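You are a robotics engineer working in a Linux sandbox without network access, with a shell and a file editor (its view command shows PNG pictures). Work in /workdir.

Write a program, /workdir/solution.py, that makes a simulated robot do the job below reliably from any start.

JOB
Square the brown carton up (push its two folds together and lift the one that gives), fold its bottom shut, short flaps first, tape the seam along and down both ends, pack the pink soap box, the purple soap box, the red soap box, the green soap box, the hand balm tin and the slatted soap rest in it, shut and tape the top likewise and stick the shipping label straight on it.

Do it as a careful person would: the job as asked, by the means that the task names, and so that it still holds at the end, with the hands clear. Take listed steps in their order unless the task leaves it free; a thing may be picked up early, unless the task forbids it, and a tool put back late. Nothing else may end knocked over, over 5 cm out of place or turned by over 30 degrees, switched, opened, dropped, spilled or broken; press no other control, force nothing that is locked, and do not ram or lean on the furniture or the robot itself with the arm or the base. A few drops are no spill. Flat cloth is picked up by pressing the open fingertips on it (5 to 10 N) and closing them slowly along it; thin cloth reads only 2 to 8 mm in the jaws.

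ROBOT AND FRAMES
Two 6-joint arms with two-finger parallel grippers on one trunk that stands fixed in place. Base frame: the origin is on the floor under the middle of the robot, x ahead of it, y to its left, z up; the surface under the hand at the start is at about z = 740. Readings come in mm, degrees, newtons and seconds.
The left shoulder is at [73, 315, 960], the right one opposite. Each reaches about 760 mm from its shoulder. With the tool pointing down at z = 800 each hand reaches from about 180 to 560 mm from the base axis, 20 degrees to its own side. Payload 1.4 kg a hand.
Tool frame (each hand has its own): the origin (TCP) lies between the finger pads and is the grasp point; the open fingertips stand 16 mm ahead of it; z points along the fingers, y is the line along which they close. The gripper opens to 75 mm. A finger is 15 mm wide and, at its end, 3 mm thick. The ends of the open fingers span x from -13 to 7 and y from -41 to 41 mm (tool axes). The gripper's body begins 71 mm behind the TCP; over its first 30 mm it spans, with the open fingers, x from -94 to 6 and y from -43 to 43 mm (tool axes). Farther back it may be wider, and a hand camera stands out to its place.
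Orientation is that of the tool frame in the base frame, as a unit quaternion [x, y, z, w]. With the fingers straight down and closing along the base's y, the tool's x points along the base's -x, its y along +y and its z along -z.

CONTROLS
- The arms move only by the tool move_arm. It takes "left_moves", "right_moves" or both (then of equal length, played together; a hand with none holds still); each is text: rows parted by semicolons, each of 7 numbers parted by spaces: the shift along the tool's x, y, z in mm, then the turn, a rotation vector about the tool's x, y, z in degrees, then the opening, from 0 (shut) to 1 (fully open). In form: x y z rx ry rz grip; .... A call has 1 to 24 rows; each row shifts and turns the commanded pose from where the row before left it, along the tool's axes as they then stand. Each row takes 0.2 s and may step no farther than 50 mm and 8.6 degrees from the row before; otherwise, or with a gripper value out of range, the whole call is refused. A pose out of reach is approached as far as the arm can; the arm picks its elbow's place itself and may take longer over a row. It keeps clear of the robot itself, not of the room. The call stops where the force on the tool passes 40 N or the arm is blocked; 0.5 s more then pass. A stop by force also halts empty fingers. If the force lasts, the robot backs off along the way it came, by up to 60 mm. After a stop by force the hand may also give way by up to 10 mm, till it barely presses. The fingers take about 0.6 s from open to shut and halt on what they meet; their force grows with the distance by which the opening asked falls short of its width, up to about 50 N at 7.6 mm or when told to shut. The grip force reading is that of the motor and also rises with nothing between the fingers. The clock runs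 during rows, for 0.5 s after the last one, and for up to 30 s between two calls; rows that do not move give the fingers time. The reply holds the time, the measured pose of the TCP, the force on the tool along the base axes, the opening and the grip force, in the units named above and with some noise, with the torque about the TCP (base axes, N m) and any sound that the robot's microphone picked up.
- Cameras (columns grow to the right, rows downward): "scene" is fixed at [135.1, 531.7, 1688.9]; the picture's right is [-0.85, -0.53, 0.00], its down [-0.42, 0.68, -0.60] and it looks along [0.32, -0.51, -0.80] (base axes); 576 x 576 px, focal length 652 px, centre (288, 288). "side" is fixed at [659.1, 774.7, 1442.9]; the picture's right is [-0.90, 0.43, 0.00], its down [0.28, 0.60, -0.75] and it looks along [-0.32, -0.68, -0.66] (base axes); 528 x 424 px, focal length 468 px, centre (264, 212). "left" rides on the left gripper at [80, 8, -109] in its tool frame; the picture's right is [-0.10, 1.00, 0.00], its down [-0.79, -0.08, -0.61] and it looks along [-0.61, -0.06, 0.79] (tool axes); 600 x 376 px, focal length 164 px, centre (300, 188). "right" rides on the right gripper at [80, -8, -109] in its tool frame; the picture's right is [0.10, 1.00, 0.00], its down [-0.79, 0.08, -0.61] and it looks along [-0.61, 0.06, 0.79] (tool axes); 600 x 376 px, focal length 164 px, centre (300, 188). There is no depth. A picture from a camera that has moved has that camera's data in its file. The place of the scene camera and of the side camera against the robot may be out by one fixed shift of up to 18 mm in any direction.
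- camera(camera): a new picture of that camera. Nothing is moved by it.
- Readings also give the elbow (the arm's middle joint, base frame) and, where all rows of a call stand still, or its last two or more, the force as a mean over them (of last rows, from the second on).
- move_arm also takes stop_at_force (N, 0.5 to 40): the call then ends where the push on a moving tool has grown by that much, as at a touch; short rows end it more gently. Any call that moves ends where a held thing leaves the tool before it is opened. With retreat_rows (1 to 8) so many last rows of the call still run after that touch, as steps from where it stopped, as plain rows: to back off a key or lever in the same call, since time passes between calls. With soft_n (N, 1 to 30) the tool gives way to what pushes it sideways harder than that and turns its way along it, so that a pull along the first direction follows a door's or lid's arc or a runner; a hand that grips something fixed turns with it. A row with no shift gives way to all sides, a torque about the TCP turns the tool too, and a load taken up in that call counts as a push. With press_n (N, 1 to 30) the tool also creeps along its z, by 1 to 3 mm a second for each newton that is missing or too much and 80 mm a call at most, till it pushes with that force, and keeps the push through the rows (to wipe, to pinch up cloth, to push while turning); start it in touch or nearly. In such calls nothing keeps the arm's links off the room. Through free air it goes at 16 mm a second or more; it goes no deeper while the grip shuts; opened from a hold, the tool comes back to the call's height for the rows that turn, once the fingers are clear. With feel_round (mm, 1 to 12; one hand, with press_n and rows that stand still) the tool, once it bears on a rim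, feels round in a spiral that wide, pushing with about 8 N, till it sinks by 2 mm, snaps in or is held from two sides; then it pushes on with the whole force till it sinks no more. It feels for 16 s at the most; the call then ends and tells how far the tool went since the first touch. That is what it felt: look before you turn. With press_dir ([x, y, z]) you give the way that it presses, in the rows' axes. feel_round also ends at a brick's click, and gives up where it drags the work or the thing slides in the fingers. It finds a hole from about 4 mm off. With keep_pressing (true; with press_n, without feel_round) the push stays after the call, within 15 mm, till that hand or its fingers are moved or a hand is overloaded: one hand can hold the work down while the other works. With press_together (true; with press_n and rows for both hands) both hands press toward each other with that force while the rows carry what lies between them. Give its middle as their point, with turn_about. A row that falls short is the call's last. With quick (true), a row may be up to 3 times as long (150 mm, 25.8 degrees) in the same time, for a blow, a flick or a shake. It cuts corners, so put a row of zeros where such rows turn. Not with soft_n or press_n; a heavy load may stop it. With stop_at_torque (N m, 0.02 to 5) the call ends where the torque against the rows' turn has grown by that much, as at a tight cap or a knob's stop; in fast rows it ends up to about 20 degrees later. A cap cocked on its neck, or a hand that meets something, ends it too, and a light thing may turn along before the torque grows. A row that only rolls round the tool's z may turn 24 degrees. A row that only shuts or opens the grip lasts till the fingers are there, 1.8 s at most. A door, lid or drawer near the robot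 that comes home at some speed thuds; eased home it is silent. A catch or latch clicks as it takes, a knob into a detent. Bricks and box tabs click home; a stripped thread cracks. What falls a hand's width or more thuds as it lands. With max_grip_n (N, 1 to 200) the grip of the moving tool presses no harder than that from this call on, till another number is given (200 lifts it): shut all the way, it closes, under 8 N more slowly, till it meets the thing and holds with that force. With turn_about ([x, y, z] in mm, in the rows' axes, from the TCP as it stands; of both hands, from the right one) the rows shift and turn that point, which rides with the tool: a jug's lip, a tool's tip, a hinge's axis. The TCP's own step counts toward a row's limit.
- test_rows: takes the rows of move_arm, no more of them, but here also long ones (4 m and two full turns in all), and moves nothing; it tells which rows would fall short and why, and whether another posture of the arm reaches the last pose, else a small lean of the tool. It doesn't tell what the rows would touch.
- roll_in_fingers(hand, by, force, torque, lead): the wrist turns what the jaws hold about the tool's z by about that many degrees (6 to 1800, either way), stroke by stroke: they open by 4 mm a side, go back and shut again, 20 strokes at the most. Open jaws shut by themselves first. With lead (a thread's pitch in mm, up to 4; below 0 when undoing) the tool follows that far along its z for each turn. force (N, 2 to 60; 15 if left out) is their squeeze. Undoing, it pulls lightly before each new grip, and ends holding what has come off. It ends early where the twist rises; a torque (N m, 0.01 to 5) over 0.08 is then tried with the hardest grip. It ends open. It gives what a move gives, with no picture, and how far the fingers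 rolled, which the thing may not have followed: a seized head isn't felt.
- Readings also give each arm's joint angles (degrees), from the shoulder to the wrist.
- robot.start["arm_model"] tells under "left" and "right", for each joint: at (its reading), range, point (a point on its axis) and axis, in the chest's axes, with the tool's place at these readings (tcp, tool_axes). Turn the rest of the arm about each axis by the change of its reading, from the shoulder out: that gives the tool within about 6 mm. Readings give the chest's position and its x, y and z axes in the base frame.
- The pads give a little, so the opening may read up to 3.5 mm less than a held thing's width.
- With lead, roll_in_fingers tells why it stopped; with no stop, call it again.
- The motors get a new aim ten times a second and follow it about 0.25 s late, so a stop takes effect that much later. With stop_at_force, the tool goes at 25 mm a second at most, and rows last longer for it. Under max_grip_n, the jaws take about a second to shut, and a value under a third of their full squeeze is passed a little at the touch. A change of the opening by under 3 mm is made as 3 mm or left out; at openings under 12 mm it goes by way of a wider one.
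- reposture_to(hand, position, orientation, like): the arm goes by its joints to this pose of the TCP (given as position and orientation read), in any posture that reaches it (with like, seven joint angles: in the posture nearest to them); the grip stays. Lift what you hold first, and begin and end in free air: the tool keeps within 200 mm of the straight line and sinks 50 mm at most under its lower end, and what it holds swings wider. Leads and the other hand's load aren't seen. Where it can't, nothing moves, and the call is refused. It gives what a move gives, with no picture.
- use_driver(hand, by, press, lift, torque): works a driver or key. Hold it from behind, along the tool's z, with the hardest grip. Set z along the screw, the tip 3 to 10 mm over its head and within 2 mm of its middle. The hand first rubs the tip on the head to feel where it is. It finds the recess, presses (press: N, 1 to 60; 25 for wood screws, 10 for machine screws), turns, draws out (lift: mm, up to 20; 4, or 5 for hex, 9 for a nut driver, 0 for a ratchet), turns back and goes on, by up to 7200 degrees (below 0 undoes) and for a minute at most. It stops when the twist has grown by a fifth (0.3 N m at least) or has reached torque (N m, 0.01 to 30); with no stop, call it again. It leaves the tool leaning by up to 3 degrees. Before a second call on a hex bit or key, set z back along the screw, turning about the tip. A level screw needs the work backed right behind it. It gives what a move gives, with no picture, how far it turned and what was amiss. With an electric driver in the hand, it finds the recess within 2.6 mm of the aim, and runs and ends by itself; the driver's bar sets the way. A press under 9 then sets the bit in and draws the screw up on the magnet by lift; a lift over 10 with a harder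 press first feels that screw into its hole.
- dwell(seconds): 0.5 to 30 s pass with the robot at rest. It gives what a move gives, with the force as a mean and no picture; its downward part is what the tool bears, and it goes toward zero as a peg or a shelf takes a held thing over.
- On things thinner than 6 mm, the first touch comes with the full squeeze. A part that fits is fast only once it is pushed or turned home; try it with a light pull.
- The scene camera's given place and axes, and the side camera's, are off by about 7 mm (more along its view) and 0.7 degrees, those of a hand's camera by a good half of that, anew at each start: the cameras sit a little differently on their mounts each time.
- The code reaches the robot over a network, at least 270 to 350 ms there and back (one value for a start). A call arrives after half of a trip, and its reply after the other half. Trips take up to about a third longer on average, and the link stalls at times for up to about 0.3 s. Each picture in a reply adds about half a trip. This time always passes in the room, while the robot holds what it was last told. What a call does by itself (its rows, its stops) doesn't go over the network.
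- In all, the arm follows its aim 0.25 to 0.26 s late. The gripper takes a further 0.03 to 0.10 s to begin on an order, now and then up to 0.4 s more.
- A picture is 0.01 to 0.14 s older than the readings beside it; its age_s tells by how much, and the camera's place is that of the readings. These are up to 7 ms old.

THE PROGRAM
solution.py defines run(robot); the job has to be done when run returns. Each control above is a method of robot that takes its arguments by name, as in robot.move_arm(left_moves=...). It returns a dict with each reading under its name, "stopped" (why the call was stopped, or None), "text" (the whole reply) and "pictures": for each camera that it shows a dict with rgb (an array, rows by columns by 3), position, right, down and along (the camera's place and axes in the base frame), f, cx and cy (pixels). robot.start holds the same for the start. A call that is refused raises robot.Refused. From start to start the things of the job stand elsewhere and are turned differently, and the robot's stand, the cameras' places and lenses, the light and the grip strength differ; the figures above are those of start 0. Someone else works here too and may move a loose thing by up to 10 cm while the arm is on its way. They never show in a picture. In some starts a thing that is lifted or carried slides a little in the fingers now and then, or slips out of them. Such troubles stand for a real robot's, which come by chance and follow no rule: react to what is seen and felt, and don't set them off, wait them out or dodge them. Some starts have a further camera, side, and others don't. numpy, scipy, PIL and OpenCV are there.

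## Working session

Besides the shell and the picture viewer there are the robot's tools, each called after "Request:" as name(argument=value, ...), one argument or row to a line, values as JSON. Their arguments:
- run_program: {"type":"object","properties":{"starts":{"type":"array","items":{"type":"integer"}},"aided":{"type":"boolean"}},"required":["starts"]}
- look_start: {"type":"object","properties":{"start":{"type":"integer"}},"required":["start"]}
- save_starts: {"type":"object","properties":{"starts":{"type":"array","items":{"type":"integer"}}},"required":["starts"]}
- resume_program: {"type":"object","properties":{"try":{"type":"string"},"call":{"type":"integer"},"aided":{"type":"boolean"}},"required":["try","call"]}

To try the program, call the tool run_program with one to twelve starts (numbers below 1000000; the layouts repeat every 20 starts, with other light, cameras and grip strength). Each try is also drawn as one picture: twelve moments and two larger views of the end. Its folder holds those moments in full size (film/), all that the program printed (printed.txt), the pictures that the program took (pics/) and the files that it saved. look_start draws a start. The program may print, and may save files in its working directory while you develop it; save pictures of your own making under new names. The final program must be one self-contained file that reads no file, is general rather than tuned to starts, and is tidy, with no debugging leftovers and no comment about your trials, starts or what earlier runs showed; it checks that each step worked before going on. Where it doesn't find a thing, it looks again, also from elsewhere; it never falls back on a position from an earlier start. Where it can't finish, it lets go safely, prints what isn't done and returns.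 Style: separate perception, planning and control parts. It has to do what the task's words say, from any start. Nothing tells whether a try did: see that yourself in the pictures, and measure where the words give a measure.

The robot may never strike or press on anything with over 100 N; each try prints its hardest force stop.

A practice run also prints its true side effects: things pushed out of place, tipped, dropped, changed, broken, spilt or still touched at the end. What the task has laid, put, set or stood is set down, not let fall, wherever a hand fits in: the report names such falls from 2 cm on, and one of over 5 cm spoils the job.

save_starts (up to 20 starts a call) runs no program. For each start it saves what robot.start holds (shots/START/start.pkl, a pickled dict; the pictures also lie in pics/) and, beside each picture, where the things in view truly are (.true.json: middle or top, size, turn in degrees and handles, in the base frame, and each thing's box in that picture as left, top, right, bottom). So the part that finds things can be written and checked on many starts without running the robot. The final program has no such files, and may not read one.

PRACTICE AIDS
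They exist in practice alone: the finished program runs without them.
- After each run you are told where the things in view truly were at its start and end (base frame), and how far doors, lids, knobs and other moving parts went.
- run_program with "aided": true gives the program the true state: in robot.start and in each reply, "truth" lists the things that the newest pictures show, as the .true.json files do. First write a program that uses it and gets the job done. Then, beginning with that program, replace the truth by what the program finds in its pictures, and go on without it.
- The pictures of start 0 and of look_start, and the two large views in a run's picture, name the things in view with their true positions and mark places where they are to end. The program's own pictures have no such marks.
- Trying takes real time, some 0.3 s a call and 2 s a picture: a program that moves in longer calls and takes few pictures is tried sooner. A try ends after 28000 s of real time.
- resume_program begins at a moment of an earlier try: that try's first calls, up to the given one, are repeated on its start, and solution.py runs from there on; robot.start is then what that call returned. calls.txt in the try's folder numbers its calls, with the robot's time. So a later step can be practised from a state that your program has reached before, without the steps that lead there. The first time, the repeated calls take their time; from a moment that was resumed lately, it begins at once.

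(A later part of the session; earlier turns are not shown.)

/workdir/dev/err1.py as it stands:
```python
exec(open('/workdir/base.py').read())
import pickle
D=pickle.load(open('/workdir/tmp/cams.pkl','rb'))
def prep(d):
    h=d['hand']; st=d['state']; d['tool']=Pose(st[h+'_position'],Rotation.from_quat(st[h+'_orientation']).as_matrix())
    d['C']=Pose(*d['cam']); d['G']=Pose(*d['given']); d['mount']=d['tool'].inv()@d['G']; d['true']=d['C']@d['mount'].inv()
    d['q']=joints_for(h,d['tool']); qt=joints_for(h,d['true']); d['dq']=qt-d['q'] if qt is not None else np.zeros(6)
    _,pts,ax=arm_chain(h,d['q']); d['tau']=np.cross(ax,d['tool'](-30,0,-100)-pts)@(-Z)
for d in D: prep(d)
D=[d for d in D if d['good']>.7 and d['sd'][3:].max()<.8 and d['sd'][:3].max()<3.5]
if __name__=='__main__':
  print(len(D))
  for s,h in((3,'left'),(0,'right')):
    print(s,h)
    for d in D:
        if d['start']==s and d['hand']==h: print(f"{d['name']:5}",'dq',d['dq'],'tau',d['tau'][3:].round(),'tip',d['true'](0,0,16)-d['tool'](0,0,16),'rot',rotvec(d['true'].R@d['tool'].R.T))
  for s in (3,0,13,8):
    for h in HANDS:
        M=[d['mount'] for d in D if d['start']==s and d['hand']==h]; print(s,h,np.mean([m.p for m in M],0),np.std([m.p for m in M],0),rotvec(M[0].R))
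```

```bash
cd /workdir; cat lib1.py; cat mk base.py dry.py tools.py lg sh
```

```text
def stand(C):
    """level frame on the table under a standing carton; x across the seam"""
    return upright((*C.p[:2],740),wrap(heading(C.R[:,1])-90,180))
def yaw_turn(b,W0,W1,top=261):
    best=[]
    for h in HANDS:
      for k in (1,-1):
        for turn in (wrap(W1.yaw-W0.yaw),wrap(W1.yaw-W0.yaw+180)):
          for fin in (90,-90):
            for tilt in (-30,-15,0,15,30):
                L=tip_pose(vec(k*81.7,0,top-35),rot(X,tilt)@rot(Z,fin)@DOWN)
                way=[upright(W0.p+(W1.p-W0.p)*t+Z*up,W0.yaw+turn*t)@L for t,up in ((0,55),(0,0),(0,15),(.33,15),(.66,15),(1,15),(1,0),(1,55))]
                best.append((round(min(joint_margin(h,P) for P in way)-abs(turn)/20-abs(tilt)/10,1),h,k,turn,fin,tilt,way))
    best.sort(key=lambda r:-r[0]); log("opts",[r[:6] for r in best[:4]])
    h,way=best[0][1],best[0][-1]
    b.go(h,[way[0].shifted(Z*20),way[1]],50); b.grip(h,0); b.go(h,way[2:7],step=20); b.grip(h,40); b.go(h,way[7])
def long_T(W,h,a,r,hz,F=0,lean=45):
    s=SIDE[h]; R=W.R@rot(Z,-90)@rot(Y,-(s>0)*14*(90-a)/90)@rot(X,-s*lean)@rot(Z,-s*90)@DOWN
    out=vec(s*cos(a),0,sin(a)); along=vec(-s*sin(a),0,cos(a))
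    pt=W.apply(vec(s*81.7,0,hz)+r*along+3.5*out)
    return under_load(h,Pose(pt-R@vec(7,0,16),R),(-F*(W.R@out),pt))
def fold_long(b,W,hz):
    b.move({h:long_T(W,h,-50,110,hz) for h in HANDS},{h:50 for h in HANDS})
    b.move({h:long_T(W,h,-30,60,hz) for h in HANDS})
    b.move({h:[long_T(W,h,a,52,hz,F=max(0,min(a,50))/10) for a in np.arange(0,91,15.)]+[long_T(W,h,92,52,hz,F=7)] for h in HANDS},step=15); b.carton('l1')
    b.move({h:[long_T(W,h,a,52,hz) for a in (80,60,40,20)]+[long_T(W,h,-20,110,hz)] for h in HANDS},step=20)
GUN_COM=vec(124,10,0); ROLLER=vec(232,-32,0)
def gun_aim(G,T,*loads): return under_load('right',G@T,(4.8*Z,G.apply(GUN_COM)),*loads)
NAT=Pose((20,0,-4),DOWN); FLIP=Pose((45,0,-4),rot(Y,-25)@np.diag([1.,-1,-1]))
def gun_truth(b,c='scene',name=None):
    b.picture(c,name); t=b.truth.get('red tape gun'); log('   gun',t and {k:t[k] for k in('centre','yaw','tilt','handles')}); return t
def take_gun(b,G,T):
    P=G@T; b.go('right',[P.shifted(Z*150),P.shifted(Z*60)],65); b.go('right',P,step=20); b.grip('right',0)
    b.go('right',[gun_aim(G,T),gun_aim(G.shifted(Z*30),T),gun_aim(G.shifted(Z*110),T)],step=25)
def lay_gun(b,G,T):
    b.go('right',[gun_aim(G.shifted(Z*110),T),gun_aim(G.shifted(Z*15),T)]); b.go('right',[gun_aim(G,T),G@T],step=7); b.grip('right',65); b.go('right',(G@T).shifted(Z*110))
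OUTLINE=np.array([(7,0,16)]+[(-13-81*t,0,16-71*t) for t in np.linspace(0,1,40)])
def flap_push(V,h,half,hz,a,lean,tau,r=54,ahead=0,gap=0):
    """V: y toward the left flap. Hand pose that holds flap at angle a"""
    s=SIDE[h]; R=V.R@rot(Y,-ahead)@rot(X,-s*lean)@rot(Z,-s*90)@DOWN
    out=V.R@vec(0,s*cos(a),sin(a)); along=V.R@vec(0,-s*sin(a),cos(a))
    pts=(OUTLINE-(-3,0,16))@R.T; rad=pts@along+r
    i=np.argmin(np.where(rad<=81,pts@out,1e9))
    tip=V(0,s*half,hz)+r*along+(3.5+gap-pts[i]@out)*out
    F=tau*1000*np.interp(a,(0,15,22,45),(0,1,1,.7))/rad[i]
    return under_load(h,Pose(tip-R@vec(-3,0,16),R),(-F*out,tip+pts[i]))
def fold_short(b,W,hz,top):
    lean=lambda a:np.interp(a,(25,60,120,160),(12,30,30,12))
    T=lambda h,a,tau=.35,**k:flap_push(W,h,111.7,hz,a,lean(a),tau,ahead=np.interp(a,(20,60),(10,0)),**k)
    b.move({h:T(h,0,gap=35).shifted(Z*15) for h in HANDS},{h:50 for h in HANDS})
    b.move({h:T(h,0,gap=20) for h in HANDS})
    b.move({h:[T(h,a) for a in np.arange(0,41,5.)] for h in HANDS},step=10); b.carton('s40')
    b.move({h:[T(h,a) for a in np.linspace(50,top,9)] for h in HANDS},step=15); b.carton('s1')
    b.move({h:[T(h,a,0) for a in np.linspace(top-15,45,5)]+[T(h,20,0,gap=20).shifted(Z*50)] for h in HANDS},step=25)
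def fold_long(b,W,hz):
    V=W@upright((0,0,0),-90)
    lean=lambda a:np.interp(a,(20,60),(27,45))
    T=lambda h,a,tau=.48,**k:flap_push(V,h,81.7,hz,a,lean(a),tau,ahead=(h=='left')*np.interp(a,(20,80),(16,0)),**k)
    b.move({h:T(h,0,gap=45).shifted(Z*20) for h in HANDS},{h:50 for h in HANDS})
    b.move({h:T(h,0,gap=28) for h in HANDS})
    for A in (np.arange(-5,21,5.),np.arange(25,41,5.),np.arange(50,91,10.)):
        b.move({h:[T(h,a) for a in A] for h in HANDS},step=10); b.carton(f'l{A[-1]:.0f}')
    b.move({h:[T(h,a,0) for a in (75,55,35)]+[T(h,20,0,gap=40)] for h in HANDS},step=25)
def clear(b): b.move({h:tip_pose(vec(330,SIDE[h]*220,1040),rot(Y,-15)@DOWN) for h in HANDS})
def flap_angle(V,h,half,hz,pose):
    p=V.inv().apply(pose.apply(OUTLINE)); u,v=half-SIDE[h]*p[:,1],p[:,2]-hz; rad=np.hypot(u,v)
    ang=np.degrees(np.arctan2(u,v)+np.arcsin(3.5/rad)); ok=rad<=max(81,rad.min()); i=np.argmax(np.where(ok,ang,-999))
    return ang[i],rad[i]
def flap_pose(V,h,half,hz,a,lean,F,r=56,ahead=0,gap=0):
    s=SIDE[h]; R=V.R@rot(Y,-ahead)@rot(X,-s*lean)@rot(Z,-s*90)@DOWN
    out=V.R@vec(0,s*cos(a),sin(a)); along=V.R@vec(0,-s*sin(a),cos(a))
    pts=(OUTLINE-(-3,0,16))@R.T; rad=pts@along+r
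    i=np.argmin(np.where(rad<=81,pts@out,1e9))
    tip=V(0,s*half,hz)+r*along+(3.5+gap-pts[i]@out)*out
    return under_load(h,Pose(tip-R@vec(-3,0,16),R),(-F*out,tip+pts[i]))
def fold_pair(b,V,half,hz,top,lean,ahead,Fmax=13):
    T=lambda h,a,F=0,**k:flap_pose(V,h,half,hz,a,lean(a),F,ahead=ahead(h,a),**k)
    b.move({h:T(h,0,gap=45).shifted(Z*15) for h in HANDS},{h:50 for h in HANDS})
    b.move({h:T(h,0,gap=22) for h in HANDS})
    a,F=0,3
    for i in range(20):
        goal=min(a+(14 if a<45 else 22),top)
        b.move({h:[T(h,(a+goal)/2,F),T(h,goal,F)] for h in HANDS},step=15)
        m=np.array([flap_angle(V,h,half,hz,b.pose(h)) for h in HANDS]); a=m[:,0].mean()
        log(f'goal {goal:.0f} F {F:.1f} meas',m.ravel()); b.carton()
        F=np.clip(F+.4*np.radians(goal-a)*m[:,1].mean(),0,Fmax)
        if a>top-4 or (F>=Fmax and a>top-15): break
    return T
def fold_long(b,W,hz):
    T=fold_pair(b,W@upright((0,0,0),-90),81.7,hz,100,lambda a:np.interp(a,(20,60),(27,45)),lambda h,a:(h=='left')*np.interp(a,(20,80),(16,0)))
    b.move({h:[T(h,a) for a in (75,55,35)]+[T(h,20,gap=40)] for h in HANDS},step=25)
def fold_pair(b,V,half,hz,angles,lean,ahead,r=62,most=42):
    T=lambda h,a,**k:flap_pose(V,h,half,hz,a,lean(a),0,r=r,ahead=ahead(h,a),**k)
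    b.move({h:T(h,0,gap=45).shifted(Z*15) for h in HANDS},{h:50 for h in HANDS})
    b.move({h:T(h,0,gap=22) for h in HANDS})
    lead={h:np.zeros(3) for h in HANDS}; last=0
    tip=lambda P:P(-8,0,16)
    for a in angles:
        lead={h:rot(V.R[:,0],SIDE[h]*(a-last))@lead[h] for h in HANDS}
        b.move({h:[T(h,x).shifted(lead[h]) for x in np.linspace(last,a,3)[1:]] for h in HANDS},step=15); last=a
        m=np.array([flap_angle(V,h,half,hz,b.pose(h)) for h in HANDS])
        log(f'goal {a:.0f} meas',m.ravel(),*[V.R.T@lead[h] for h in HANDS]); b.carton()
        for h in HANDS:
            lead[h]=lead[h]+(tip(T(h,a))-tip(b.pose(h)))
            lead[h]*=min(1,most/np.linalg.norm(lead[h]))
    return T
def fold_long(b,W,hz):
    T=fold_pair(b,W@upright((0,0,0),-90),81.7,hz,(15,27,35,42,55,70,85,97),lambda a:np.interp(a,(30,65),(27,45)),lambda h,a:(h=='left')*np.interp(a,(20,80),(16,0)))
    b.move({h:[T(h,a) for a in (75,55,35)]+[T(h,20,gap=40)] for h in HANDS},step=25)
def gun_at(W,y,z,lam,x=0):
    R=W.R@rot(X,-lam)@np.c_[-Z,-Y,-X]
    return Pose(W(x,y,z)-R@ROLLER,R)
def hold_both(W,z,F=0,y=55,lean=30,roll=0):
    R=W.R@rot(X,-lean)@rot(Z,-90)@DOWN; p=W(0,y,z)
    return under_load('left',Pose(p-R@vec(7,0,16),R),(-F*Z,p))
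def hold_side(W,z,F=0,y=0):
    R=W.R@rot(Y,40)@rot(Z,-90-90)@DOWN; p=W(58,y,z)
    return under_load('left',Pose(p-R@vec(7,0,16),R),(-F*Z,p))
def roller(b,W): return W.inv().apply((b.pose('right')@FLIP.inv()).apply(ROLLER))
def hold_side(W,z,F=0,y=0):
    R=W.R@rot(Y,35)@rot(X,-10)@rot(Z,-90)@DOWN; p=W(58,y,z)
    return under_load('left',Pose(p-R@vec(7,0,16),R),(-F*Z,p))
def restore(b,run,n=None):
    import glob
    F=open(glob.glob(f'/workdir/runs/{run:03d}_*')[0]+'/rec.pkl','rb')
    while True:
        try: r=pickle.load(F)
        except EOFError: break
        if n and r['n']>n: break
        b.aim={h:Pose(*r['aim'][h]) for h in HANDS}
def gun_true(b,W):
    t=b.all.get('red tape gun')
    if not t: return ''
    G=b.pose('right')@FLIP.inv(); h=vec(*t['handles'][0]); d=vec(*t['centre'])-h
    R=Rotation.align_vectors([unit(d),G.R[:,2]],[unit(vec(94.3,17.2,0)),Z],weights=[100,1])[0].as_matrix()
    L=W.inv()@Pose(h,R); Lr=W.inv()@G
    lam=lambda L:np.degrees(np.arctan2(-L.R[1,0],-L.R[2,0]))
    return f"true roller {L.apply(ROLLER)} blade {L(205,-5,0)[1:]} roll {L(125,21,0)[1:]} lam {lam(L):.0f} (read {lam(Lr):.0f})"
FLIP=Pose((45,0,-4),rot(Y,-15)@np.diag([1.,-1,-1]))
def fold_pair(b,V,half,hz,angles,lean,ahead,r=62,most=45,opening=50):
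    T=lambda h,a,**k:flap_pose(V,h,half,hz,a,lean(a),0,r=r,ahead=ahead(h,a),**k)
    b.move({h:T(h,0,gap=45).shifted(Z*15) for h in HANDS},{h:opening for h in HANDS})
    b.move({h:T(h,0,gap=22) for h in HANDS})
    lead={h:np.zeros(3) for h in HANDS}; last=0
    tip=lambda P:P(-8,0,16)
    for a in angles:
      for again in range(3):
        lead={h:rot(V.R[:,0],SIDE[h]*(a-last))@lead[h] for h in HANDS}
        b.move({h:[T(h,x).shifted(lead[h]) for x in np.linspace(last,a,3)[1:]] for h in HANDS},step=15); last=a
        m=np.array([flap_angle(V,h,half,hz,b.pose(h)) for h in HANDS])
        log(f'goal {a:.0f} meas',m.ravel(),*[V.R.T@lead[h] for h in HANDS]); b.carton()
        for h in HANDS:
            lead[h]=lead[h]+(tip(T(h,a))-tip(b.pose(h)))*(1 if a<45 else .7)
            lead[h]*=min(1,most/np.linalg.norm(lead[h]))
        if m[:,0].mean()>a-4 or not 30<a<50: break
    return T
def fold_long(b,W,hz):
    T=fold_pair(b,W@upright((0,0,0),-90),81.7,hz,(15,27,34,42,55,70,85,97),lambda a:np.interp(a,(30,65),(29,45)),lambda h,a:(h=='left')*np.interp(a,(20,80),(20,10)))
    b.dwell(8)
    b.move({h:[T(h,a) for a in (75,55,40)]+[T(h,30,gap=35)] for h in HANDS},step=25)
def unskew(b,*hands):
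    for h in hands or HANDS:
        if np.linalg.norm(b.aim[h].p-b.pose(h).p)>4: b.resync(h)
def yaw_turn(b,W0,W1,top=261,y=35,tilt=-35):
    h='left'; turn=wrap(W1.yaw-W0.yaw)
    L=tip_pose(vec(-81.7,y,top-33),rot(X,tilt)@rot(Z,-90)@DOWN)
    way=[upright(W0.p+(W1.p-W0.p)*t+Z*up,W0.yaw+turn*t)@L for t,up in ((0,50),(0,0),(0,15),(.33,15),(.66,15),(1,15),(1,0),(1,50))]
    log('yaw margin',min(joint_margin(h,P) for P in way))
    b.go(h,[way[0].shifted(Z*20),way[1]],50); b.grip(h,0); b.go(h,way[2:7],step=20); b.grip(h,40); b.go(h,way[7])
def quarter(b,W,z0,z1,far,goal,F=11,tag='q'):
    """W on the table under the grip point; x = squeeze axis. z0,z1 grip heights; turn top toward -y"""
    half=83.4
    def H(h,t,up,out=0,F=0):
        s=SIDE[h]; th=90*t; V=upright(W.p+(goal.p-W.p)*t,W.yaw+(goal.yaw-W.yaw)*t)
        z=z0*cos(th)+z1*sin(th)+up
        if h=='right': R=V.R@rot(X,th-50)@rot(Y,45)@np.c_[-Z,Y,X]; lead=vec(7,0,16)
        else: R=V.R@rot(Z,180)@rot(X,35)@rot(Y,45)@np.c_[-Z,Y,X]@rot(Z,-70); lead=min((vec(x,y,16) for x in (7,-13) for y in (3,-3)),key=lambda c:(R@c)@V.R[:,0])
        pt=V(s*(half+out),0,z)
        return under_load(h,Pose(pt-R@lead,R),(-s*F*V.R[:,0],pt))
    def both(L,**k): return b.move({h:[f(h) for f in L] for h in HANDS},**k)
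    def st(n,t,up):
        log(n,'F',*[W.R.T@b.force(h) for h in HANDS],'err',*[W.R.T@(b.tip(h)-H(h,t,up)(0,0,16)) for h in HANDS]); C=b.carton(tag+n); C and log('      axes',C.R[:,0]*10,C.R[:,1]*10)
    both([lambda h:H(h,0,110,50),lambda h:H(h,0,0,25)],openings={'left':0,'right':65}); b.resync(*HANDS)
    both([lambda h:H(h,0,0),lambda h:H(h,0,0,0,F)],step=10); st('0',0,0)
    both([lambda h:H(h,0,25,0,F)],step=7); st('1',0,25)
    up=lambda t:np.interp(t,(0,.2,.8,1),(25,40,40,25))
    both([(lambda h,t=t:H(h,t,up(t),0,F)) for t in np.linspace(0,.5,7)[1:]],step=20); st('2',.5,40)
    both([(lambda h,t=t:H(h,t,up(t),0,F)) for t in np.linspace(.5,1,7)[1:]],step=20); st('3',1,25)
    both([lambda h:H(h,1,0,0,F)],step=7); st('4',1,0)
    both([lambda h:H(h,1,0,3),lambda h:H(h,1,0,25)],step=10); both([lambda h:H(h,1,60,50)]); st('5',1,60)
def turn_plans(W0,W1,top,hands=HANDS,up=12):
    out=[]
    for h in hands:
      for k in (1,-1):
        for turn in (wrap(W1.yaw-W0.yaw),wrap(W1.yaw-W0.yaw+180)):
          for fin in (1,-1):
            for tilt in (0,20,35):
                L=tip_pose(vec(k*81.7,-fin*tilt,top-33),rot(Z,fin*90)@rot(Y,-tilt)@DOWN)
                way=[upright(W0.p+(W1.p-W0.p)*t+Z*u,W0.yaw+turn*t)@L for t,u in ((0,50),(0,0),(0,up),(.33,up),(.66,up),(1,up),(1,0),(1,50))]
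                out.append((round(min(25,min(joint_margin(h,P) for P in way))-abs(turn)/20-tilt/20,1),h,k,round(turn),fin,tilt,way))
    return sorted(out,key=lambda r:-r[0])
def yaw_turn(b,W0,W1,top,**k):
    best=turn_plans(W0,W1,top,**k); log('opts',[r[:6] for r in best[:3]])
    h,way=best[0][1],best[0][-1]
    b.go(h,[way[0].shifted(Z*20),way[1]],50); b.grip(h,0,max_grip_n=200); b.go(h,way[2:7],step=20); b.grip(h,40); b.go(h,way[7])
GOODS=[('pink soap box',22),('purple soap box',22),('red soap box',22),('green soap box',22),('hand balm tin',18),('slatted soap rest',14)]
def pack_one(b,W,name,depth,k,floor):
    t=b.all[name]; c=vec(*t['centre']); H=t['size'][2]; wid=min(t['size'][:2]); ax=t['yaw']+(0 if 'rest' in name else 90)
    opts=[]
    for lean in (22,26,30):
        for a in ((ax,ax+180) if 'tin' not in name else range(-90,91,15)):
            R=rot(Z,a)@rot(Y,-lean)@DOWN; off=0 if 'tin' in name else 10
            P=tip_pose(c+rot(Z,a)@vec(off,0,H/2-depth+2),R)
            opts.append((min(20,*[joint_margin('left',P.shifted(Z*d)) for d in (0,60)])+lean/2-abs(wrap(a))/100,lean,P))
    m,lean,P=max(opts,key=lambda o:o[0]); log(name,m,lean)
    y=np.interp(lean,(22,30),(43,55))
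    Q=lambda z:tip_pose(W(0,k*y,floor+H-depth+2+z),W.R@rot(Y,-np.interp(z+floor,(60,195),(0,20)))@rot(Z,k*90)@rot(Y,-lean)@DOWN)
    b.go('left',[P.shifted(Z*90),P.shifted(Z*40),P],75,step=25)
    w=b.grip('left',0,max_grip_n=10); log('  grip',w,b.reading['left_gripper_force'])
    hi=200-floor
    over=Q(hi); mid=P.shifted(Z*200).toward(over,.3)
    b.go('left',[P.shifted(Z*50),mid,over]); b.picture('left',name[:3]+'0')
    b.go('left',[Q(z) for z in np.linspace(hi,12,6)[1:]],step=25); b.picture('left',name[:3]+'1'); log('  F',b.force('left'),b.width('left'))
    b.go('left',Q(1),step=6); log('  F',b.force('left'),b.width('left'))
    b.grip('left',wid+12); b.go('left',[Q(z) for z in np.linspace(0,hi,6)[1:]],step=30)
    b.picture('left',name[:3]+'2'); C=b.carton(name[:3]+'s'); t=b.all[name]; log('  at',W.inv().apply(t['centre']),t['yaw'],t['tilt'])
    return floor+H
FIXED=[(Pose((400,0,690)),(1200,2400,100)),(Pose((20,0,865)),(220,760,60)),(Pose((0,0,1200)),(60,60,700))]
def clearance(hand,q,opening,boxes,other,held=()):
    P=arm_chain(hand,q)[0]; balls=arm_balls(hand,P,opening)
    if len(held): balls=np.vstack([balls,np.c_[P.apply(held[:,:3]),held[:,3]]])
    return min(min(box_gap(balls,c,s) for c,s in boxes),ball_gap(balls,other)-15)
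def route(hand,a,b,opening,boxes,other,held=(),want=22):
    q0,q1=joints_for(hand,a),joints_for(hand,b); gap=lambda q:clearance(hand,q,opening,boxes,other,held)
    g0,g1=gap(q0),gap(q1); rng=np.random.default_rng(0); best=None
    for trial in range(300):
        n=0 if trial==0 else 1 if trial<80 else 2
        vias=[np.clip(q0+(q1-q0)*t+rng.normal(size=6)*(12,14,14,14,8,8)*min(1.5,.4+trial/40),JOINT_LOW+5,JOINT_HIGH-5) for t in np.sort(rng.uniform(0,1,n))]
        knots=[q0,*vias,q1]
        qs=np.vstack([np.linspace(u,v,int(np.abs((v-u)*(1.5,1.5,1,1,1,.7)).max()/6)+2)[1:] for u,v in zip(knots,knots[1:])])
        worst=0
        for i in rng.permutation(len(qs)):
            need=min(want,g0-1+4*(i+1),g1-1+4*(len(qs)-1-i)); worst=min(worst,gap(qs[i])-need)
            if best and worst<best[0]: break
        if not best or worst>best[0]: best=worst,qs
        if worst==0: break
    if best[0]<0 or trial: log(f'   route {hand} trials {trial} short {best[0]:.0f} ends {g0:.0f} {g1:.0f}')
    return [arm_chain(hand,q)[0] for q in best[1][:-1]]+[b]
def travel(b,hand,goal,boxes,opening=None,held=(),then=(),**k):
    o=HANDS[1-HANDS.index(hand)]
    way=route(hand,b.aim[hand],goal,max(opening or 0,b.opening[hand]),FIXED+list(boxes),arm_balls(o,b.aim[o],b.opening[o]),held)
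    return b.go(hand,way+list(then),opening,step=48,turn=8.5,**k)
def carton_box(W,top): return (W@Pose((0,0,top/2)),(168,228,top))
def pack_one(b,W,name,depth,k,floor):
    t=b.all[name]; c=vec(*t['centre']); H=t['size'][2]; wid=min(t['size'][:2]); ax=t['yaw']+(0 if 'rest' in name else 90)
    opts=[]; boxes=[carton_box(W,185),(upright((460,296,760),8),(330,170,44))]
    for lean in (22,26,30):
        for a in ((ax,ax+180) if 'tin' not in name else range(-90,91,15)):
            R=rot(Z,a)@rot(Y,-lean)@DOWN; off=0 if 'tin' in name else 10
            P=tip_pose(c+rot(Z,a)@vec(off,0,H/2-depth+2),R)
            opts.append((min(20,*[joint_margin('left',P.shifted(Z*d)) for d in (0,60)])+lean/2-abs(wrap(a))/100,lean,P))
    m,lean,P=max(opts,key=lambda o:o[0]); log(name,m,lean,box_gap(arm_balls('left',P,75),*boxes[0]))
    y=np.interp(lean,(22,30),(43,55))
    Q=lambda z:tip_pose(W(-3,k*y,floor+H-depth+2+z),W.R@rot(Y,-np.interp(z+floor,(0,40,70,195),(7,3,3,20)))@rot(Z,k*90)@rot(Y,-lean)@DOWN)
    travel(b,'left',P.shifted(Z*60),boxes,75); b.go('left',P,step=25)
    w=b.grip('left',0,max_grip_n=10); log('  grip',w,b.reading['left_gripper_force'])
    hi=212-floor
    b.go('left',P.shifted(Z*60)); travel(b,'left',Q(hi),boxes,held=np.array([(x,y,10-x*.55,17) for x in (-18,10,32) for y in (-12,12)])); b.picture('left',name[:3]+'0')
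    b.go('left',[Q(z) for z in np.linspace(hi,12,6)[1:]],step=25); b.picture('left',name[:3]+'1'); log('  F',b.force('left'),b.width('left'))
    b.go('left',Q(2),step=6); log('  F',b.force('left'),b.width('left'))
    b.grip('left',wid+12); b.go('left',[Q(z) for z in np.linspace(0,hi,6)[1:]],step=30)
    b.picture('left',name[:3]+'2'); C=b.carton(name[:3]+'s'); t=b.all[name]; log('  at',W.inv().apply(t['centre']),t['yaw'],t['tilt'])
    return floor+H
def twist_pose(W,hz,side,end,a,tilt,r=45,y=70):
    F=W@Pose((side*81.7,0,hz),rot(Y,-side*a))
    return F@tip_pose(vec(0,end*y,r),rot(Z,-end*90)@rot(Y,-tilt)@DOWN)
def flap_touch(V,s,half,hz,a,R,r=62,gap=0,x=0):
    out=V.R@vec(0,s*cos(a),sin(a)); along=V.R@vec(0,-s*sin(a),cos(a))
    pts=(OUTLINE-(-3,0,16))@R.T; rad=pts@along+r
    i=np.argmin(np.where(rad<=81,pts@out,1e9))
    return Pose(V(x,s*half,hz)+r*along+(3.5+gap-pts[i]@out)*out-R@vec(-3,0,16),R)
def press_pair(b,T,angles,axis,measure,most=35,first=0):
    lead={h:np.zeros(3) for h in HANDS}; last=first
    tip=lambda P:P(-3,0,16)
    for a in angles:
        lead={h:rot(axis,SIDE[h]*(a-last))@lead[h] for h in HANDS}
        b.move({h:[T(h,x).shifted(lead[h]) for x in np.linspace(last,a,3)[1:]] for h in HANDS},step=15); last=a
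        log(f'goal {a:.0f} meas',np.array([measure(h) for h in HANDS]).ravel(),*lead.values()); b.carton()
        for h in HANDS:
            lead[h]=lead[h]+(tip(T(h,a))-tip(b.pose(h)))*(1 if a<45 else .7)
            lead[h]*=min(1,most/np.linalg.norm(lead[h]))
    return lead
OUTLINE=np.array([(7,0,16)]+[(np.interp(z,(-55,-52,-46,-36,-25,-12,2,16),(-94,-76,-58,-41,-29,-21,-16,-13)),0,z) for z in np.linspace(16,-55,40)])
def pinch(L,tilt,fin=1,d=18,skew=0):
    R=rot(Y,tilt)@rot(Z,skew)@rot(X,fin*90)@TOOL_AT_ZERO
    return L@Pose(vec(-57+d,0,0)-R@vec(-3,0,16),R)
#!/bin/bash
cd /workdir; cat src/a_geometry.py src/b_arm.py src/c_control.py src/y_dev.py ${1:-exp.py} > solution.py; python3 -m py_compile solution.py
import sys; sys.path.insert(0,'/workdir')
for f in ('a_geometry','b_arm','c_control'): exec(open(f'/workdir/src/{f}.py').read())
np.set_printoptions(precision=1,suppress=True,linewidth=250)
"""dry run of solution.py: python3 dry.py RUN [CALL]  (perfect arms, no contacts)"""
import sys,os,pickle,glob,numpy as np
sys.path.insert(0,'/workdir')
from scipy.spatial.transform import Rotation as Rot
import tools
def recs(run):
    F=open(glob.glob(f'/workdir/runs/{int(run):03d}_*')[0]+'/rec.pkl','rb'); o=[]
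    while True:
        try: o.append(pickle.load(F))
        except EOFError: return o
class Fake:
    class Refused(Exception): pass
    def __init__(s,st): s.start=dict({k:v for k,v in st.items() if k not in('n','aim')},text='',stopped=None); s.r=dict(s.start); s.trace=[]
    def move_arm(s,left_moves=None,right_moves=None,**k):
        r=dict(s.r); rows={}
        for h,m in(('left',left_moves),('right',right_moves)):
            if m: rows[h]=[np.array(x.split(),float) for x in m.split(';')]
        for i in range(len(next(iter(rows.values())))):
            for h in rows:
                v=rows[h][i]; R=Rot.from_quat(r[h+'_orientation'])
                r[h+'_position']=r[h+'_position']+R.apply(v[:3]); r[h+'_orientation']=(R*Rot.from_rotvec(np.radians(v[3:6]))).as_quat(); r[h+'_gripper_width']=v[6]*75
            r['time_s']=round(r['time_s']+.2,1); s.trace.append(dict(r))
        s.r=r; return r
    def dwell(s,seconds): return s.r
    def camera(s,camera): return {'pictures':{camera:None}}
if __name__=='__main__':
    if sys.argv[1][0]=='s': st=tools.load(int(sys.argv[1][1:]))
    else: R=recs(sys.argv[1]); st=R[-1] if len(sys.argv)<3 else [r for r in R if r['n']<=int(sys.argv[2])][-1]
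    os.makedirs('/workdir/tmp/dry',exist_ok=True); os.chdir('/workdir/tmp/dry')
    G={}; exec(open('/workdir/solution.py').read(),G); f=Fake(st); G['run'](f)
    for l in open('log.txt'):
        if not l.startswith(('[','   TEXT')) and 'carton' not in l: print(l.rstrip())
    gaps=[];mm=[]
    for r in f.trace:
        P={h:G['Pose'](r[h+'_position'],Rot.from_quat(r[h+'_orientation']).as_matrix()) for h in('left','right')}
        B={h:G['arm_balls'](h,P[h],r[h+'_gripper_width']) for h in P}
        gaps.append((round(G['ball_gap'](B['left'],B['right'])),r['time_s'])); mm.append((round(min(G['joint_margin'](h,P[h]) for h in P)),r['time_s']))
    print('min arm gap',min(gaps),'min joint margin',min(mm),'time',r['time_s'])
import pickle, json, numpy as np, cv2
from PIL import Image
def load(n): return pickle.load(open(f'/workdir/shots/{n}/start.pkl','rb'))
def truth(n):
    d={}
    import glob
    for f in glob.glob(f'/workdir/shots/{n}/pics/*.true.json'):
        for t in json.load(open(f))['things']: d[t['name']]=t
    return d
def crop(img,box,s,out=None):
    if isinstance(img,str): img=np.array(Image.open(img).convert('RGB'))
    c=img[box[1]:box[3],box[0]:box[2]]
    c=cv2.resize(c,None,fx=s,fy=s,interpolation=cv2.INTER_CUBIC)
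    if out: Image.fromarray(c).save(out)
    return c
def grid(imgs,cols,out=None):
    h=max(i.shape[0] for i in imgs); w=max(i.shape[1] for i in imgs)
    rows=(len(imgs)+cols-1)//cols
    G=np.zeros((rows*h,cols*w,3),np.uint8)
    for k,i in enumerate(imgs):
        G[(k//cols)*h:(k//cols)*h+i.shape[0],(k%cols)*w:(k%cols)*w+i.shape[1]]=i
    if out: Image.fromarray(G).save(out)
    return G
def pk(run,name):
    import glob
    d=glob.glob(f'/workdir/runs/{int(run):03d}_*')[0]
    return pickle.load(open(f'{d}/{name}.pkl','rb'))
def pic(run,name): return next(iter(pk(run,name)['pictures'].values()))
def sheet(run,names,cols=3,s=1,out='/workdir/tmp/a.png',box=None):
    ims=[]
    for n in names:
        im=pic(run,n)['rgb']
        if box: im=im[box[1]:box[3],box[0]:box[2]]
        im=cv2.resize(im,None,fx=s,fy=s,interpolation=cv2.INTER_CUBIC).copy()
        cv2.putText(im,str(n),(5,18),0,0.6,(255,255,0),2); ims.append(im)
    grid(ims,cols,out)
def proj(pic,P):
    d=np.asarray(P,float)-np.array(pic['position']); z=d@np.array(pic['along'])
    return np.stack([pic['cx']+pic['f']*(d@np.array(pic['right']))/z,pic['cy']+pic['f']*(d@np.array(pic['down']))/z],-1)
def ortho(pic,z,x0,x1,y0,y1,s=1.0):
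    """top view at height z: up = +x, left = +y"""
    xs=np.arange(x1,x0,-1/s); ys=np.arange(y1,y0,-1/s)
    P=np.stack([*np.meshgrid(xs,ys,indexing='ij'),np.full((len(xs),len(ys)),z)],-1)
    uv=proj(pic,P).astype(np.float32)-.5
    im=cv2.remap(pic['rgb'],uv[...,0],uv[...,1],cv2.INTER_CUBIC).copy()
    for x in range(int(np.ceil(x0/100))*100,x1,100): cv2.line(im,(0,int((x1-x)*s)),(8,int((x1-x)*s)),(0,255,255),1); cv2.putText(im,str(x),(10,int((x1-x)*s)+4),0,.4,(0,255,255),1)
    for y in range(int(np.ceil(y0/100))*100,y1,100): cv2.line(im,(int((y1-y)*s),0),(int((y1-y)*s),8),(0,255,255),1); cv2.putText(im,str(y),(int((y1-y)*s)-14,20),0,.4,(0,255,255),1)
    return im
#!/bin/bash
d=$(ls -d /workdir/runs/* | tail -1); [ -n "$1" ] && d=$(ls -d /workdir/runs/$(printf %03d $1)_*)
echo $d; sed 's/ q=[^]]*]//; s/  */ /g' $d/log.txt | cut -c1-240
#!/usr/bin/env python3
import sys,glob
sys.path.insert(0,'/workdir')
from tools import *
n=int(sorted(glob.glob('/workdir/runs/*'))[-1].split('/')[-1][:3])
a=sys.argv[1:]
kw=dict(x.split('=') for x in a if '=' in x); names=[x for x in a if '=' not in x]
sheet(int(kw.get('run',n)),names,int(kw.get('c',4)),float(kw.get('s',.8)),box=eval(kw['box']) if 'box' in kw else None)
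```

```bash
cd /workdir; cat dev/camsolve.py; cat dev/err4.py dev/err5.py; ls runs | tr '\n' ' '
```

```text
exec(open('/workdir/base.py').read())
import pickle,glob,os
from tools import grid
class Block:
    def __init__(s,pose,size,kind='',thin=False): s.pose,s.size,s.kind,s.thin=pose,np.array(size,float),kind,thin
def carton_blocks(C,shear=90,flaps={}):
    d=vec(0,-cos(shear),sin(shear)); n=vec(0,sin(shear),cos(shear)); o=vec(0,0,-80)
    walls={'front':(o,Y,-Z,220,50.5),'back':(o+160*d,-Y,Z,220,50.5),'left':(o+110*Y+80*d,d,n,160,46.5),'right':(o-110*Y+80*d,-d,-n,160,46.5)}
    out=[]
    for w,(c,t,nn,L,h) in walls.items():
        F=C@Pose(c+1.75*nn,np.c_[X,np.cross(nn,X),nn]); out.append(Block(F,(2*h,L,3.5),'carton',True))
        for e,k in(('bottom',-1),('top',1)):
            out.append(Block(F@Pose(k*h*X,rot(Y,k*flaps.get(w+' '+e,0)))@Pose(k*40*X),(80,L-6,3.5),'carton',True))
    return out
def hits(blocks,o,D):
    """ray parameter of first hit per block (M,N)"""
    R=np.array([b.pose.R for b in blocks]); P=np.array([b.pose.p for b in blocks]); H=np.array([b.size for b in blocks])/2
    O=np.einsum('mi,mij->mj',o-P,R)[:,None]; Dl=np.einsum('ni,mij->mnj',D,R); Dl[np.abs(Dl)<1e-9]=1e-9
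    a=(-H[:,None]-O)/Dl; b=(H[:,None]-O)/Dl
    near=np.minimum(a,b).max(2); far=np.maximum(a,b).min(2)
    return np.where((near<far)&(near>0),near,np.inf)
def cam_of(p): return Pose(p['position'],Rotation.from_matrix(np.c_[p['right'],p['down'],p['along']]).as_matrix())
def project(p,cam,P):
    q=cam.inv().apply(P); return q[...,:2]/np.maximum(q[...,2:],1)*p['f']+(p['cx']-.5,p['cy']-.5)
def rays(p,cam,uv): return np.c_[(uv-(p['cx']-.5,p['cy']-.5))/p['f'],np.ones(len(uv))]@cam.R.T
def own_hand(w):
    m=np.zeros((376,600),np.uint8); h=w*.62
    cv2.fillPoly(m,[np.int32([(200,255),(400,255),(400,330),(372,345),(378,376),(225,376),(228,345),(200,330)])],1)
    for s in(1,-1): cv2.fillPoly(m,[np.int32([(297+s*(h-12),160),(297+s*(h+14),160),(297+s*(w*1.0+62),245),(297+s*(w*1.0+60),300),(297+s*(w*.6-10),300)])],1)
    return m
def outline(p,cam,blocks,mask,spacing=5):
    P=[];T=[];I=[]
    for i,b in enumerate(blocks):
        if not b.kind: continue
        e=b.pose.inv().apply(cam.p); h=b.size/2
        for a in range(3):
            if b.size[a]<8: continue
            j,k=(a+1)%3,(a+2)%3
            for sj in(1,-1):
              for sk in(1,-1):
                if (e[j]*sj>h[j])+(e[k]*sk>h[k])!=1: continue
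                c=np.zeros(3); c[j]=sj*h[j]; c[k]=sk*h[k]
                n=max(2,int(b.size[a]*p['f']/max(100,np.linalg.norm(e-c))/spacing))
                q=np.tile(c,(n,1)); q[:,a]=((np.arange(n)+.5)/n-.5)*(b.size[a]-4)
                P.append(b.pose.apply(q)); T.append(np.tile(b.pose.R[:,a],(n,1))); I+= [i]*n
    P=np.vstack(P);T=np.vstack(T);I=np.array(I); uv=project(p,cam,P)
    H,W=mask.shape; ok=(cam.inv().apply(P)[:,2]>30)&(uv[:,0]>4)&(uv[:,0]<W-5)&(uv[:,1]>4)&(uv[:,1]<H-5)
    P,T,I,uv=P[ok],T[ok],I[ok],uv[ok]; ok=mask[uv[:,1].astype(int),uv[:,0].astype(int)]==0; P,T,I,uv=P[ok],T[ok],I[ok],uv[ok]
    t=project(p,cam,P+T)-uv; N=np.c_[-t[:,1],t[:,0]]/np.linalg.norm(t,axis=1)[:,None]
    ok=hits(blocks,cam.p,P-cam.p).min(0)>.985
    kinds=np.array([b.kind for b in blocks]+['-'])
    side=[]
    for s in(1.5,-1.5):
        h=hits(blocks,cam.p,rays(p,cam,uv+s*N)); side.append(kinds[np.where(np.isfinite(h.min(0)),h.argmin(0),-1)])
    ok&=(side[0]!=side[1])&(side[0]!='')&(side[1]!='')
    return P[ok],N[ok],I[ok]
def feat(rgb):
    lab=cv2.cvtColor(rgb.astype(np.float32)/255,cv2.COLOR_RGB2Lab); lab[...,0]*=.6; return cv2.GaussianBlur(lab,(0,0),.7)
def sample(im,uv):
    uv=uv.astype(np.float32); sh=uv.shape[:-1]; u=uv.reshape(sh[0],-1,2)
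    return cv2.remap(im,u[...,0],u[...,1],cv2.INTER_LINEAR,borderMode=cv2.BORDER_REPLICATE).reshape(*sh,-1)
def nudged(cam,x): return cam@Pose(x[:3],from_rotvec(x[3:6]))
def solve(p,blocks,mask,cam=None,span=6):
    cam=cam or cam_of(p); F=feat(p['rgb'])
    P,N,I=outline(p,cam,blocks,mask,7)
    if len(P)<25: return None
    B=cv2.GaussianBlur(F,(0,0),1.6); gx=cv2.Sobel(B,-1,1,0)/8; gy=cv2.Sobel(B,-1,0,1)/8
    J=np.dstack([(gx*gx).sum(2),(gx*gy).sum(2),(gy*gy).sum(2)]); J/= (J[...,0]+J[...,2]+2.0)[...,None]; J[mask>0]=0
    g=np.arange(-span,span+.1,.75); rv=np.array(np.meshgrid(g,g,g)).reshape(3,-1).T
    q=np.einsum('ni,mij->mnj',cam.inv().apply(P),Rotation.from_rotvec(np.radians(rv)).as_matrix()); uv=q[...,:2]/np.maximum(q[...,2:],1)*p['f']+(p['cx']-.5,p['cy']-.5)
    j=sample(J,uv); sc=((j[...,0]-j[...,2])*(N[:,0]**2-N[:,1]**2)+4*j[...,1]*N[:,0]*N[:,1]).mean(1)
    cam=cam@Pose(R=from_rotvec(rv[sc.argmax()])); c0=cam
    for L in(8,6,4,3,2.5,2):
        P,N,I=outline(p,cam,blocks,mask,4); uv=project(p,cam,P); s=np.arange(-L-1,L+1.01,.5)
        if len(P)<25: return None
        pr=sample(F,uv[:,None]+s[None,:,None]*N[:,None]); d=np.linalg.norm(pr[:,2:]-pr[:,:-2],axis=2); s=s[1:-1]
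        i=np.clip((d*np.exp(-.5*(s/L)**2)).argmax(1),1,len(s)-2); r=np.arange(len(i))
        for _ in range(2): i=np.clip(i+(d[r,i+1]>d[r,i]).astype(int)-(d[r,i-1]>d[r,i]),1,len(s)-2)
        a,b,c=d[r,i-1],d[r,i],d[r,i+1]; off=s[i]+.5*np.clip(.5*(a-c)/np.minimum(a-2*b+c,-1e-6),-1,1); w=np.clip(b/5,0,1); goal=uv+off[:,None]*N
        def res(x):
            c=nudged(cam,x); return np.r_[((project(p,c,P)-goal)*N).sum(1)*w,(c.p-c0.p)/15]
        o=least_squares(res,np.zeros(6),loss='cauchy',f_scale=max(.5,L/5)); cam=nudged(cam,o.x)
    e=o.fun[:-3]; good=((np.abs(e)<.9)&(w>.5)); cov=np.linalg.inv(o.jac.T@o.jac+1e-9*np.eye(6))
    return cam,good.mean(),len(P),cov*1.5**2,(P,good,I)
def truth_blocks(T):
    B=[]
    for k,t in T.items():
        if 'soap box' in k or 'board' in k or k=='shipping label': B.append(Block(upright(vec(*t['centre'])+Z*(.5 if 'label' not in k else 0),t['yaw']),np.maximum(t['size'],.3),k))
        elif k in('hand balm tin','slatted soap rest','label feeder','red tape gun'): B.append(Block(upright(t['centre'],t['yaw']),vec(*t['size'])-(0,0,2),''))
    t=T['brown carton']; B+=carton_blocks(upright((*t['centre'][:2],823.5),t['yaw']+90),2)
    B.append(Block(Pose((20,0,865)),(226,766,66),''))
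    return B
def draw(p,cam,P,good=None):
    im=p['rgb'].copy()
    for i,u in enumerate(project(p,cam,P)): cv2.circle(im,tuple(np.int32(u*16)),14,(0,255,0) if good is None or good[i] else (0,0,255),-1,cv2.LINE_AA,4)
    return im
if __name__=='__main__':
    out=[]; ims=[]
    for s in (3,0,13,8):
        fs=sorted(glob.glob(f'/workdir/runs/062_start{s}/[lr][0-9]*.pkl')); R=[pickle.load(open(f,'rb')) for f in fs]
        T={t['name']:t for r in R for t in r['truth']}; B=truth_blocks(T)
        for f,r in zip(fs,R):
            h,p=next(iter(r['pictures'].items())); m=own_hand(r['state'][h+'_gripper_width']); o=solve(p,B,m)
            if not o: continue
            cam,g,n,sd,(P,good,I)=o; st=r['state']
            out.append(dict(start=s,hand=h,name=os.path.basename(f)[:-4],cam=(cam.p,cam.R),given=(cam_of(p).p,cam_of(p).R),good=g,n=n,cov=sd,sd=np.sqrt(np.diag(sd)),state=st))
            if len(ims)<9 and len(out)%7==0:
                im=draw(p,cam,P,good); im[cv2.Canny(m*255,1,1)>0]=(255,255,0); cv2.putText(im,f'{g:.2f}',(5,20),0,.7,(255,0,255),2); ims.append(im)
    pickle.dump(out,open('/workdir/tmp/cams.pkl','wb')); grid(ims,3,'/workdir/tmp/a.png')
    print(len(out),np.percentile([o['good'] for o in out],[10,25,50,75,90])*100)
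src=open('/workdir/dev/err2.py').read().split("def pred")[0].replace("exec(open('/workdir/dev/err1.py').read().split(\"if __name__\")[0])","exec(open('/workdir/dev/err1.py').read().split(\"if __name__\")[0].replace('<.8','<2').replace('<3.5','<10'))")
exec(src)
from scipy.optimize import minimize
def twist(d,axis,point): # effect on camera (own frame) of 1 deg about axis
    G=d['G']; return np.r_[G.R.T@np.radians(np.cross(axis,G.p-point)),G.R.T@axis]
def shift(d,v): return np.r_[d['G'].R.T@v,0,0,0]
def groups(d):
    J=np.array([twist(d,a,p) for a,p in zip(d['ax'],d['pts'])]).T; T=d['tool']; q=d['q']; tip=T.p
    Jt=np.array([twist(d,a,tip) for a in d['ax']]).T
    S=lambda R:np.array([shift(d,v) for v in R.T]).T
    links=np.array([shift(d,unit(b-a)) for a,b in zip(d['pts'][1:4],d['pts'][2:5])]).T
    dq=(q-(-SIDE[d['hand']]*25,20,100,50,0,0))/60; tau=np.cross(d['ax'],T(-40,0,-100)-d['pts'])@(-Z)/100
    g=dict(j0=J[:,:1],j12=J[:,1:3],j34=J[:,3:5],j5=J[:,5:],jt0=Jt[:,:1],jt34=Jt[:,3:5],jt5=Jt[:,5:],
      mp=np.eye(6)[:,:3],mr=np.eye(6)[:,3:],tz=S(T.R)[:,2:],world=S(np.eye(3)),armf=S(rot(Z,q[0])),links=links,gain=(J*dq)[:,:3],gainw=(J*dq)[:,3:],sag=(J*tau)[:,:3],sagw=(J*tau)[:,3:],
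      base=np.array([twist(d,a,arm_base(d['hand'])) for a in (X,Y)]).T,lin=np.hstack([S(np.eye(3))*v for v in (tip-(380,SIDE[d['hand']]*150,910))/100]))
    return g
sets=[]
for k in keys:
    ds=[d for d in D if (d['start'],d['hand'])==k and d['name'][-1] not in 'ab']; gs=[groups(d) for d in ds]
    y=np.concatenate([np.r_[(E:=d['G'].inv()@d['C']).p,rotvec(E.R)] for d in ds])
    from scipy.linalg import block_diag
    B={n:np.vstack([g[n] for g in gs]) for n in gs[0]}
    K={n:b@b.T for n,b in B.items()}
    K['np']=np.diag(np.tile([1,1,1,0,0,0.],len(ds))); K['nr']=np.diag(np.tile([0,0,0,1,1,1.],len(ds))); K['cov']=block_diag(*[d['cov'] for d in ds])
    sets.append((y,K,B,ds))
def fit(names):
    def nll(v):
        f=0;g=np.zeros(len(v))
        for y,K,_,_ in sets:
            C=sum(np.exp(2*x)*K[n] for n,x in zip(names,v))+1e-6*np.eye(len(y)); Ci=np.linalg.inv(C); a=Ci@y
            f+=.5*(y@a+np.linalg.slogdet(C)[1]); W=Ci-np.outer(a,a); g+=[np.exp(2*x)*(W*K[n]).sum() for n,x in zip(names,v)]
        return f,g
    o=minimize(nll,np.zeros(len(names)),jac=True,method='L-BFGS-B',bounds=[(-5,4)]*len(names)); print(round(o.fun,1),{n:round(float(np.exp(x)),2) for n,x in zip(names,o.x)}); return dict(zip(names,np.exp(o.x)))
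if __name__=='__main__':
    print([len(s[3]) for s in sets]); N=['np','nr','cov']
    fit(['j0','j12','j34','j5','mp','mr']+N)
    fit(['jt0','jt34','jt5','mp','mr','world']+N)
    fit(list(sets[0][2])+N)
exec(open('/workdir/dev/err4.py').read().split("if __name__=='__main__':\n    print([len")[0])
N=['np','nr','cov']
base=['j0','j12','j34','j5','mp','mr','world']
fit(base+N)
for extra in ('tz','armf','links','gain','sag','sagw','base'): fit(base+[extra]+N)
sg=fit(base+['base','sagw','armf']+N)
np.set_printoptions(precision=2)
for k,(y,K,B,ds) in zip(keys,sets):
    C=sum(sg[n]**2*K[n] for n in sg); a=np.linalg.solve(C,y); x={n:sg[n]**2*B[n].T@a for n in sg if n in B}
    o=np.r_[x['j0'],x['j12'],x['j34'],x['j5']]; h=k[1]; s=load(k[0]); T=Pose(s[h+'_position'],Rotation.from_quat(s[h+'_orientation']).as_matrix())
    err=lambda T:(arm_chain(h,joints_for(h,T)+o)[0].p-T.p+x['world'])
    print(k,'o',o,'w',x['world'],'base',x['base'],'sag',x['sagw'],'armf',x['armf'],'\n       mount',x['mp'],x['mr'],'tcp err at start',err(T),T.p,'at ref',err(Pose((380,SIDE[h]*300,850),DOWN)))
002_start3 003_start3 004_start3 005_start3 006_start3 007_start3 008_start3 009_start3 010_start3 011_start3 012_start3 013_start3 014_start3 015_start3 016_start3 017_start3 018_start3 019_start3 020_start3 021_start3 022_start3 023_start3 024_start3 025_start3 026_start3 027_start3 028_start3 029_start3 030_start3 031_start3 032_start3 033_start3 034_start3 035_start3 036_start3 037_start3 038_start3 039_start3 040_start3 041_start3 042_start3 043_start3 044_start3 045_start3 046_start3 047_start3 048_start3 049_start3 050_start3 051_start3 052_start3 053_start3 054_start3 055_start3 056_start3 057_start3 058_start3 059_start3 060_start3 061_start3 062_start0 062_start13 062_start3 062_start8 
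```

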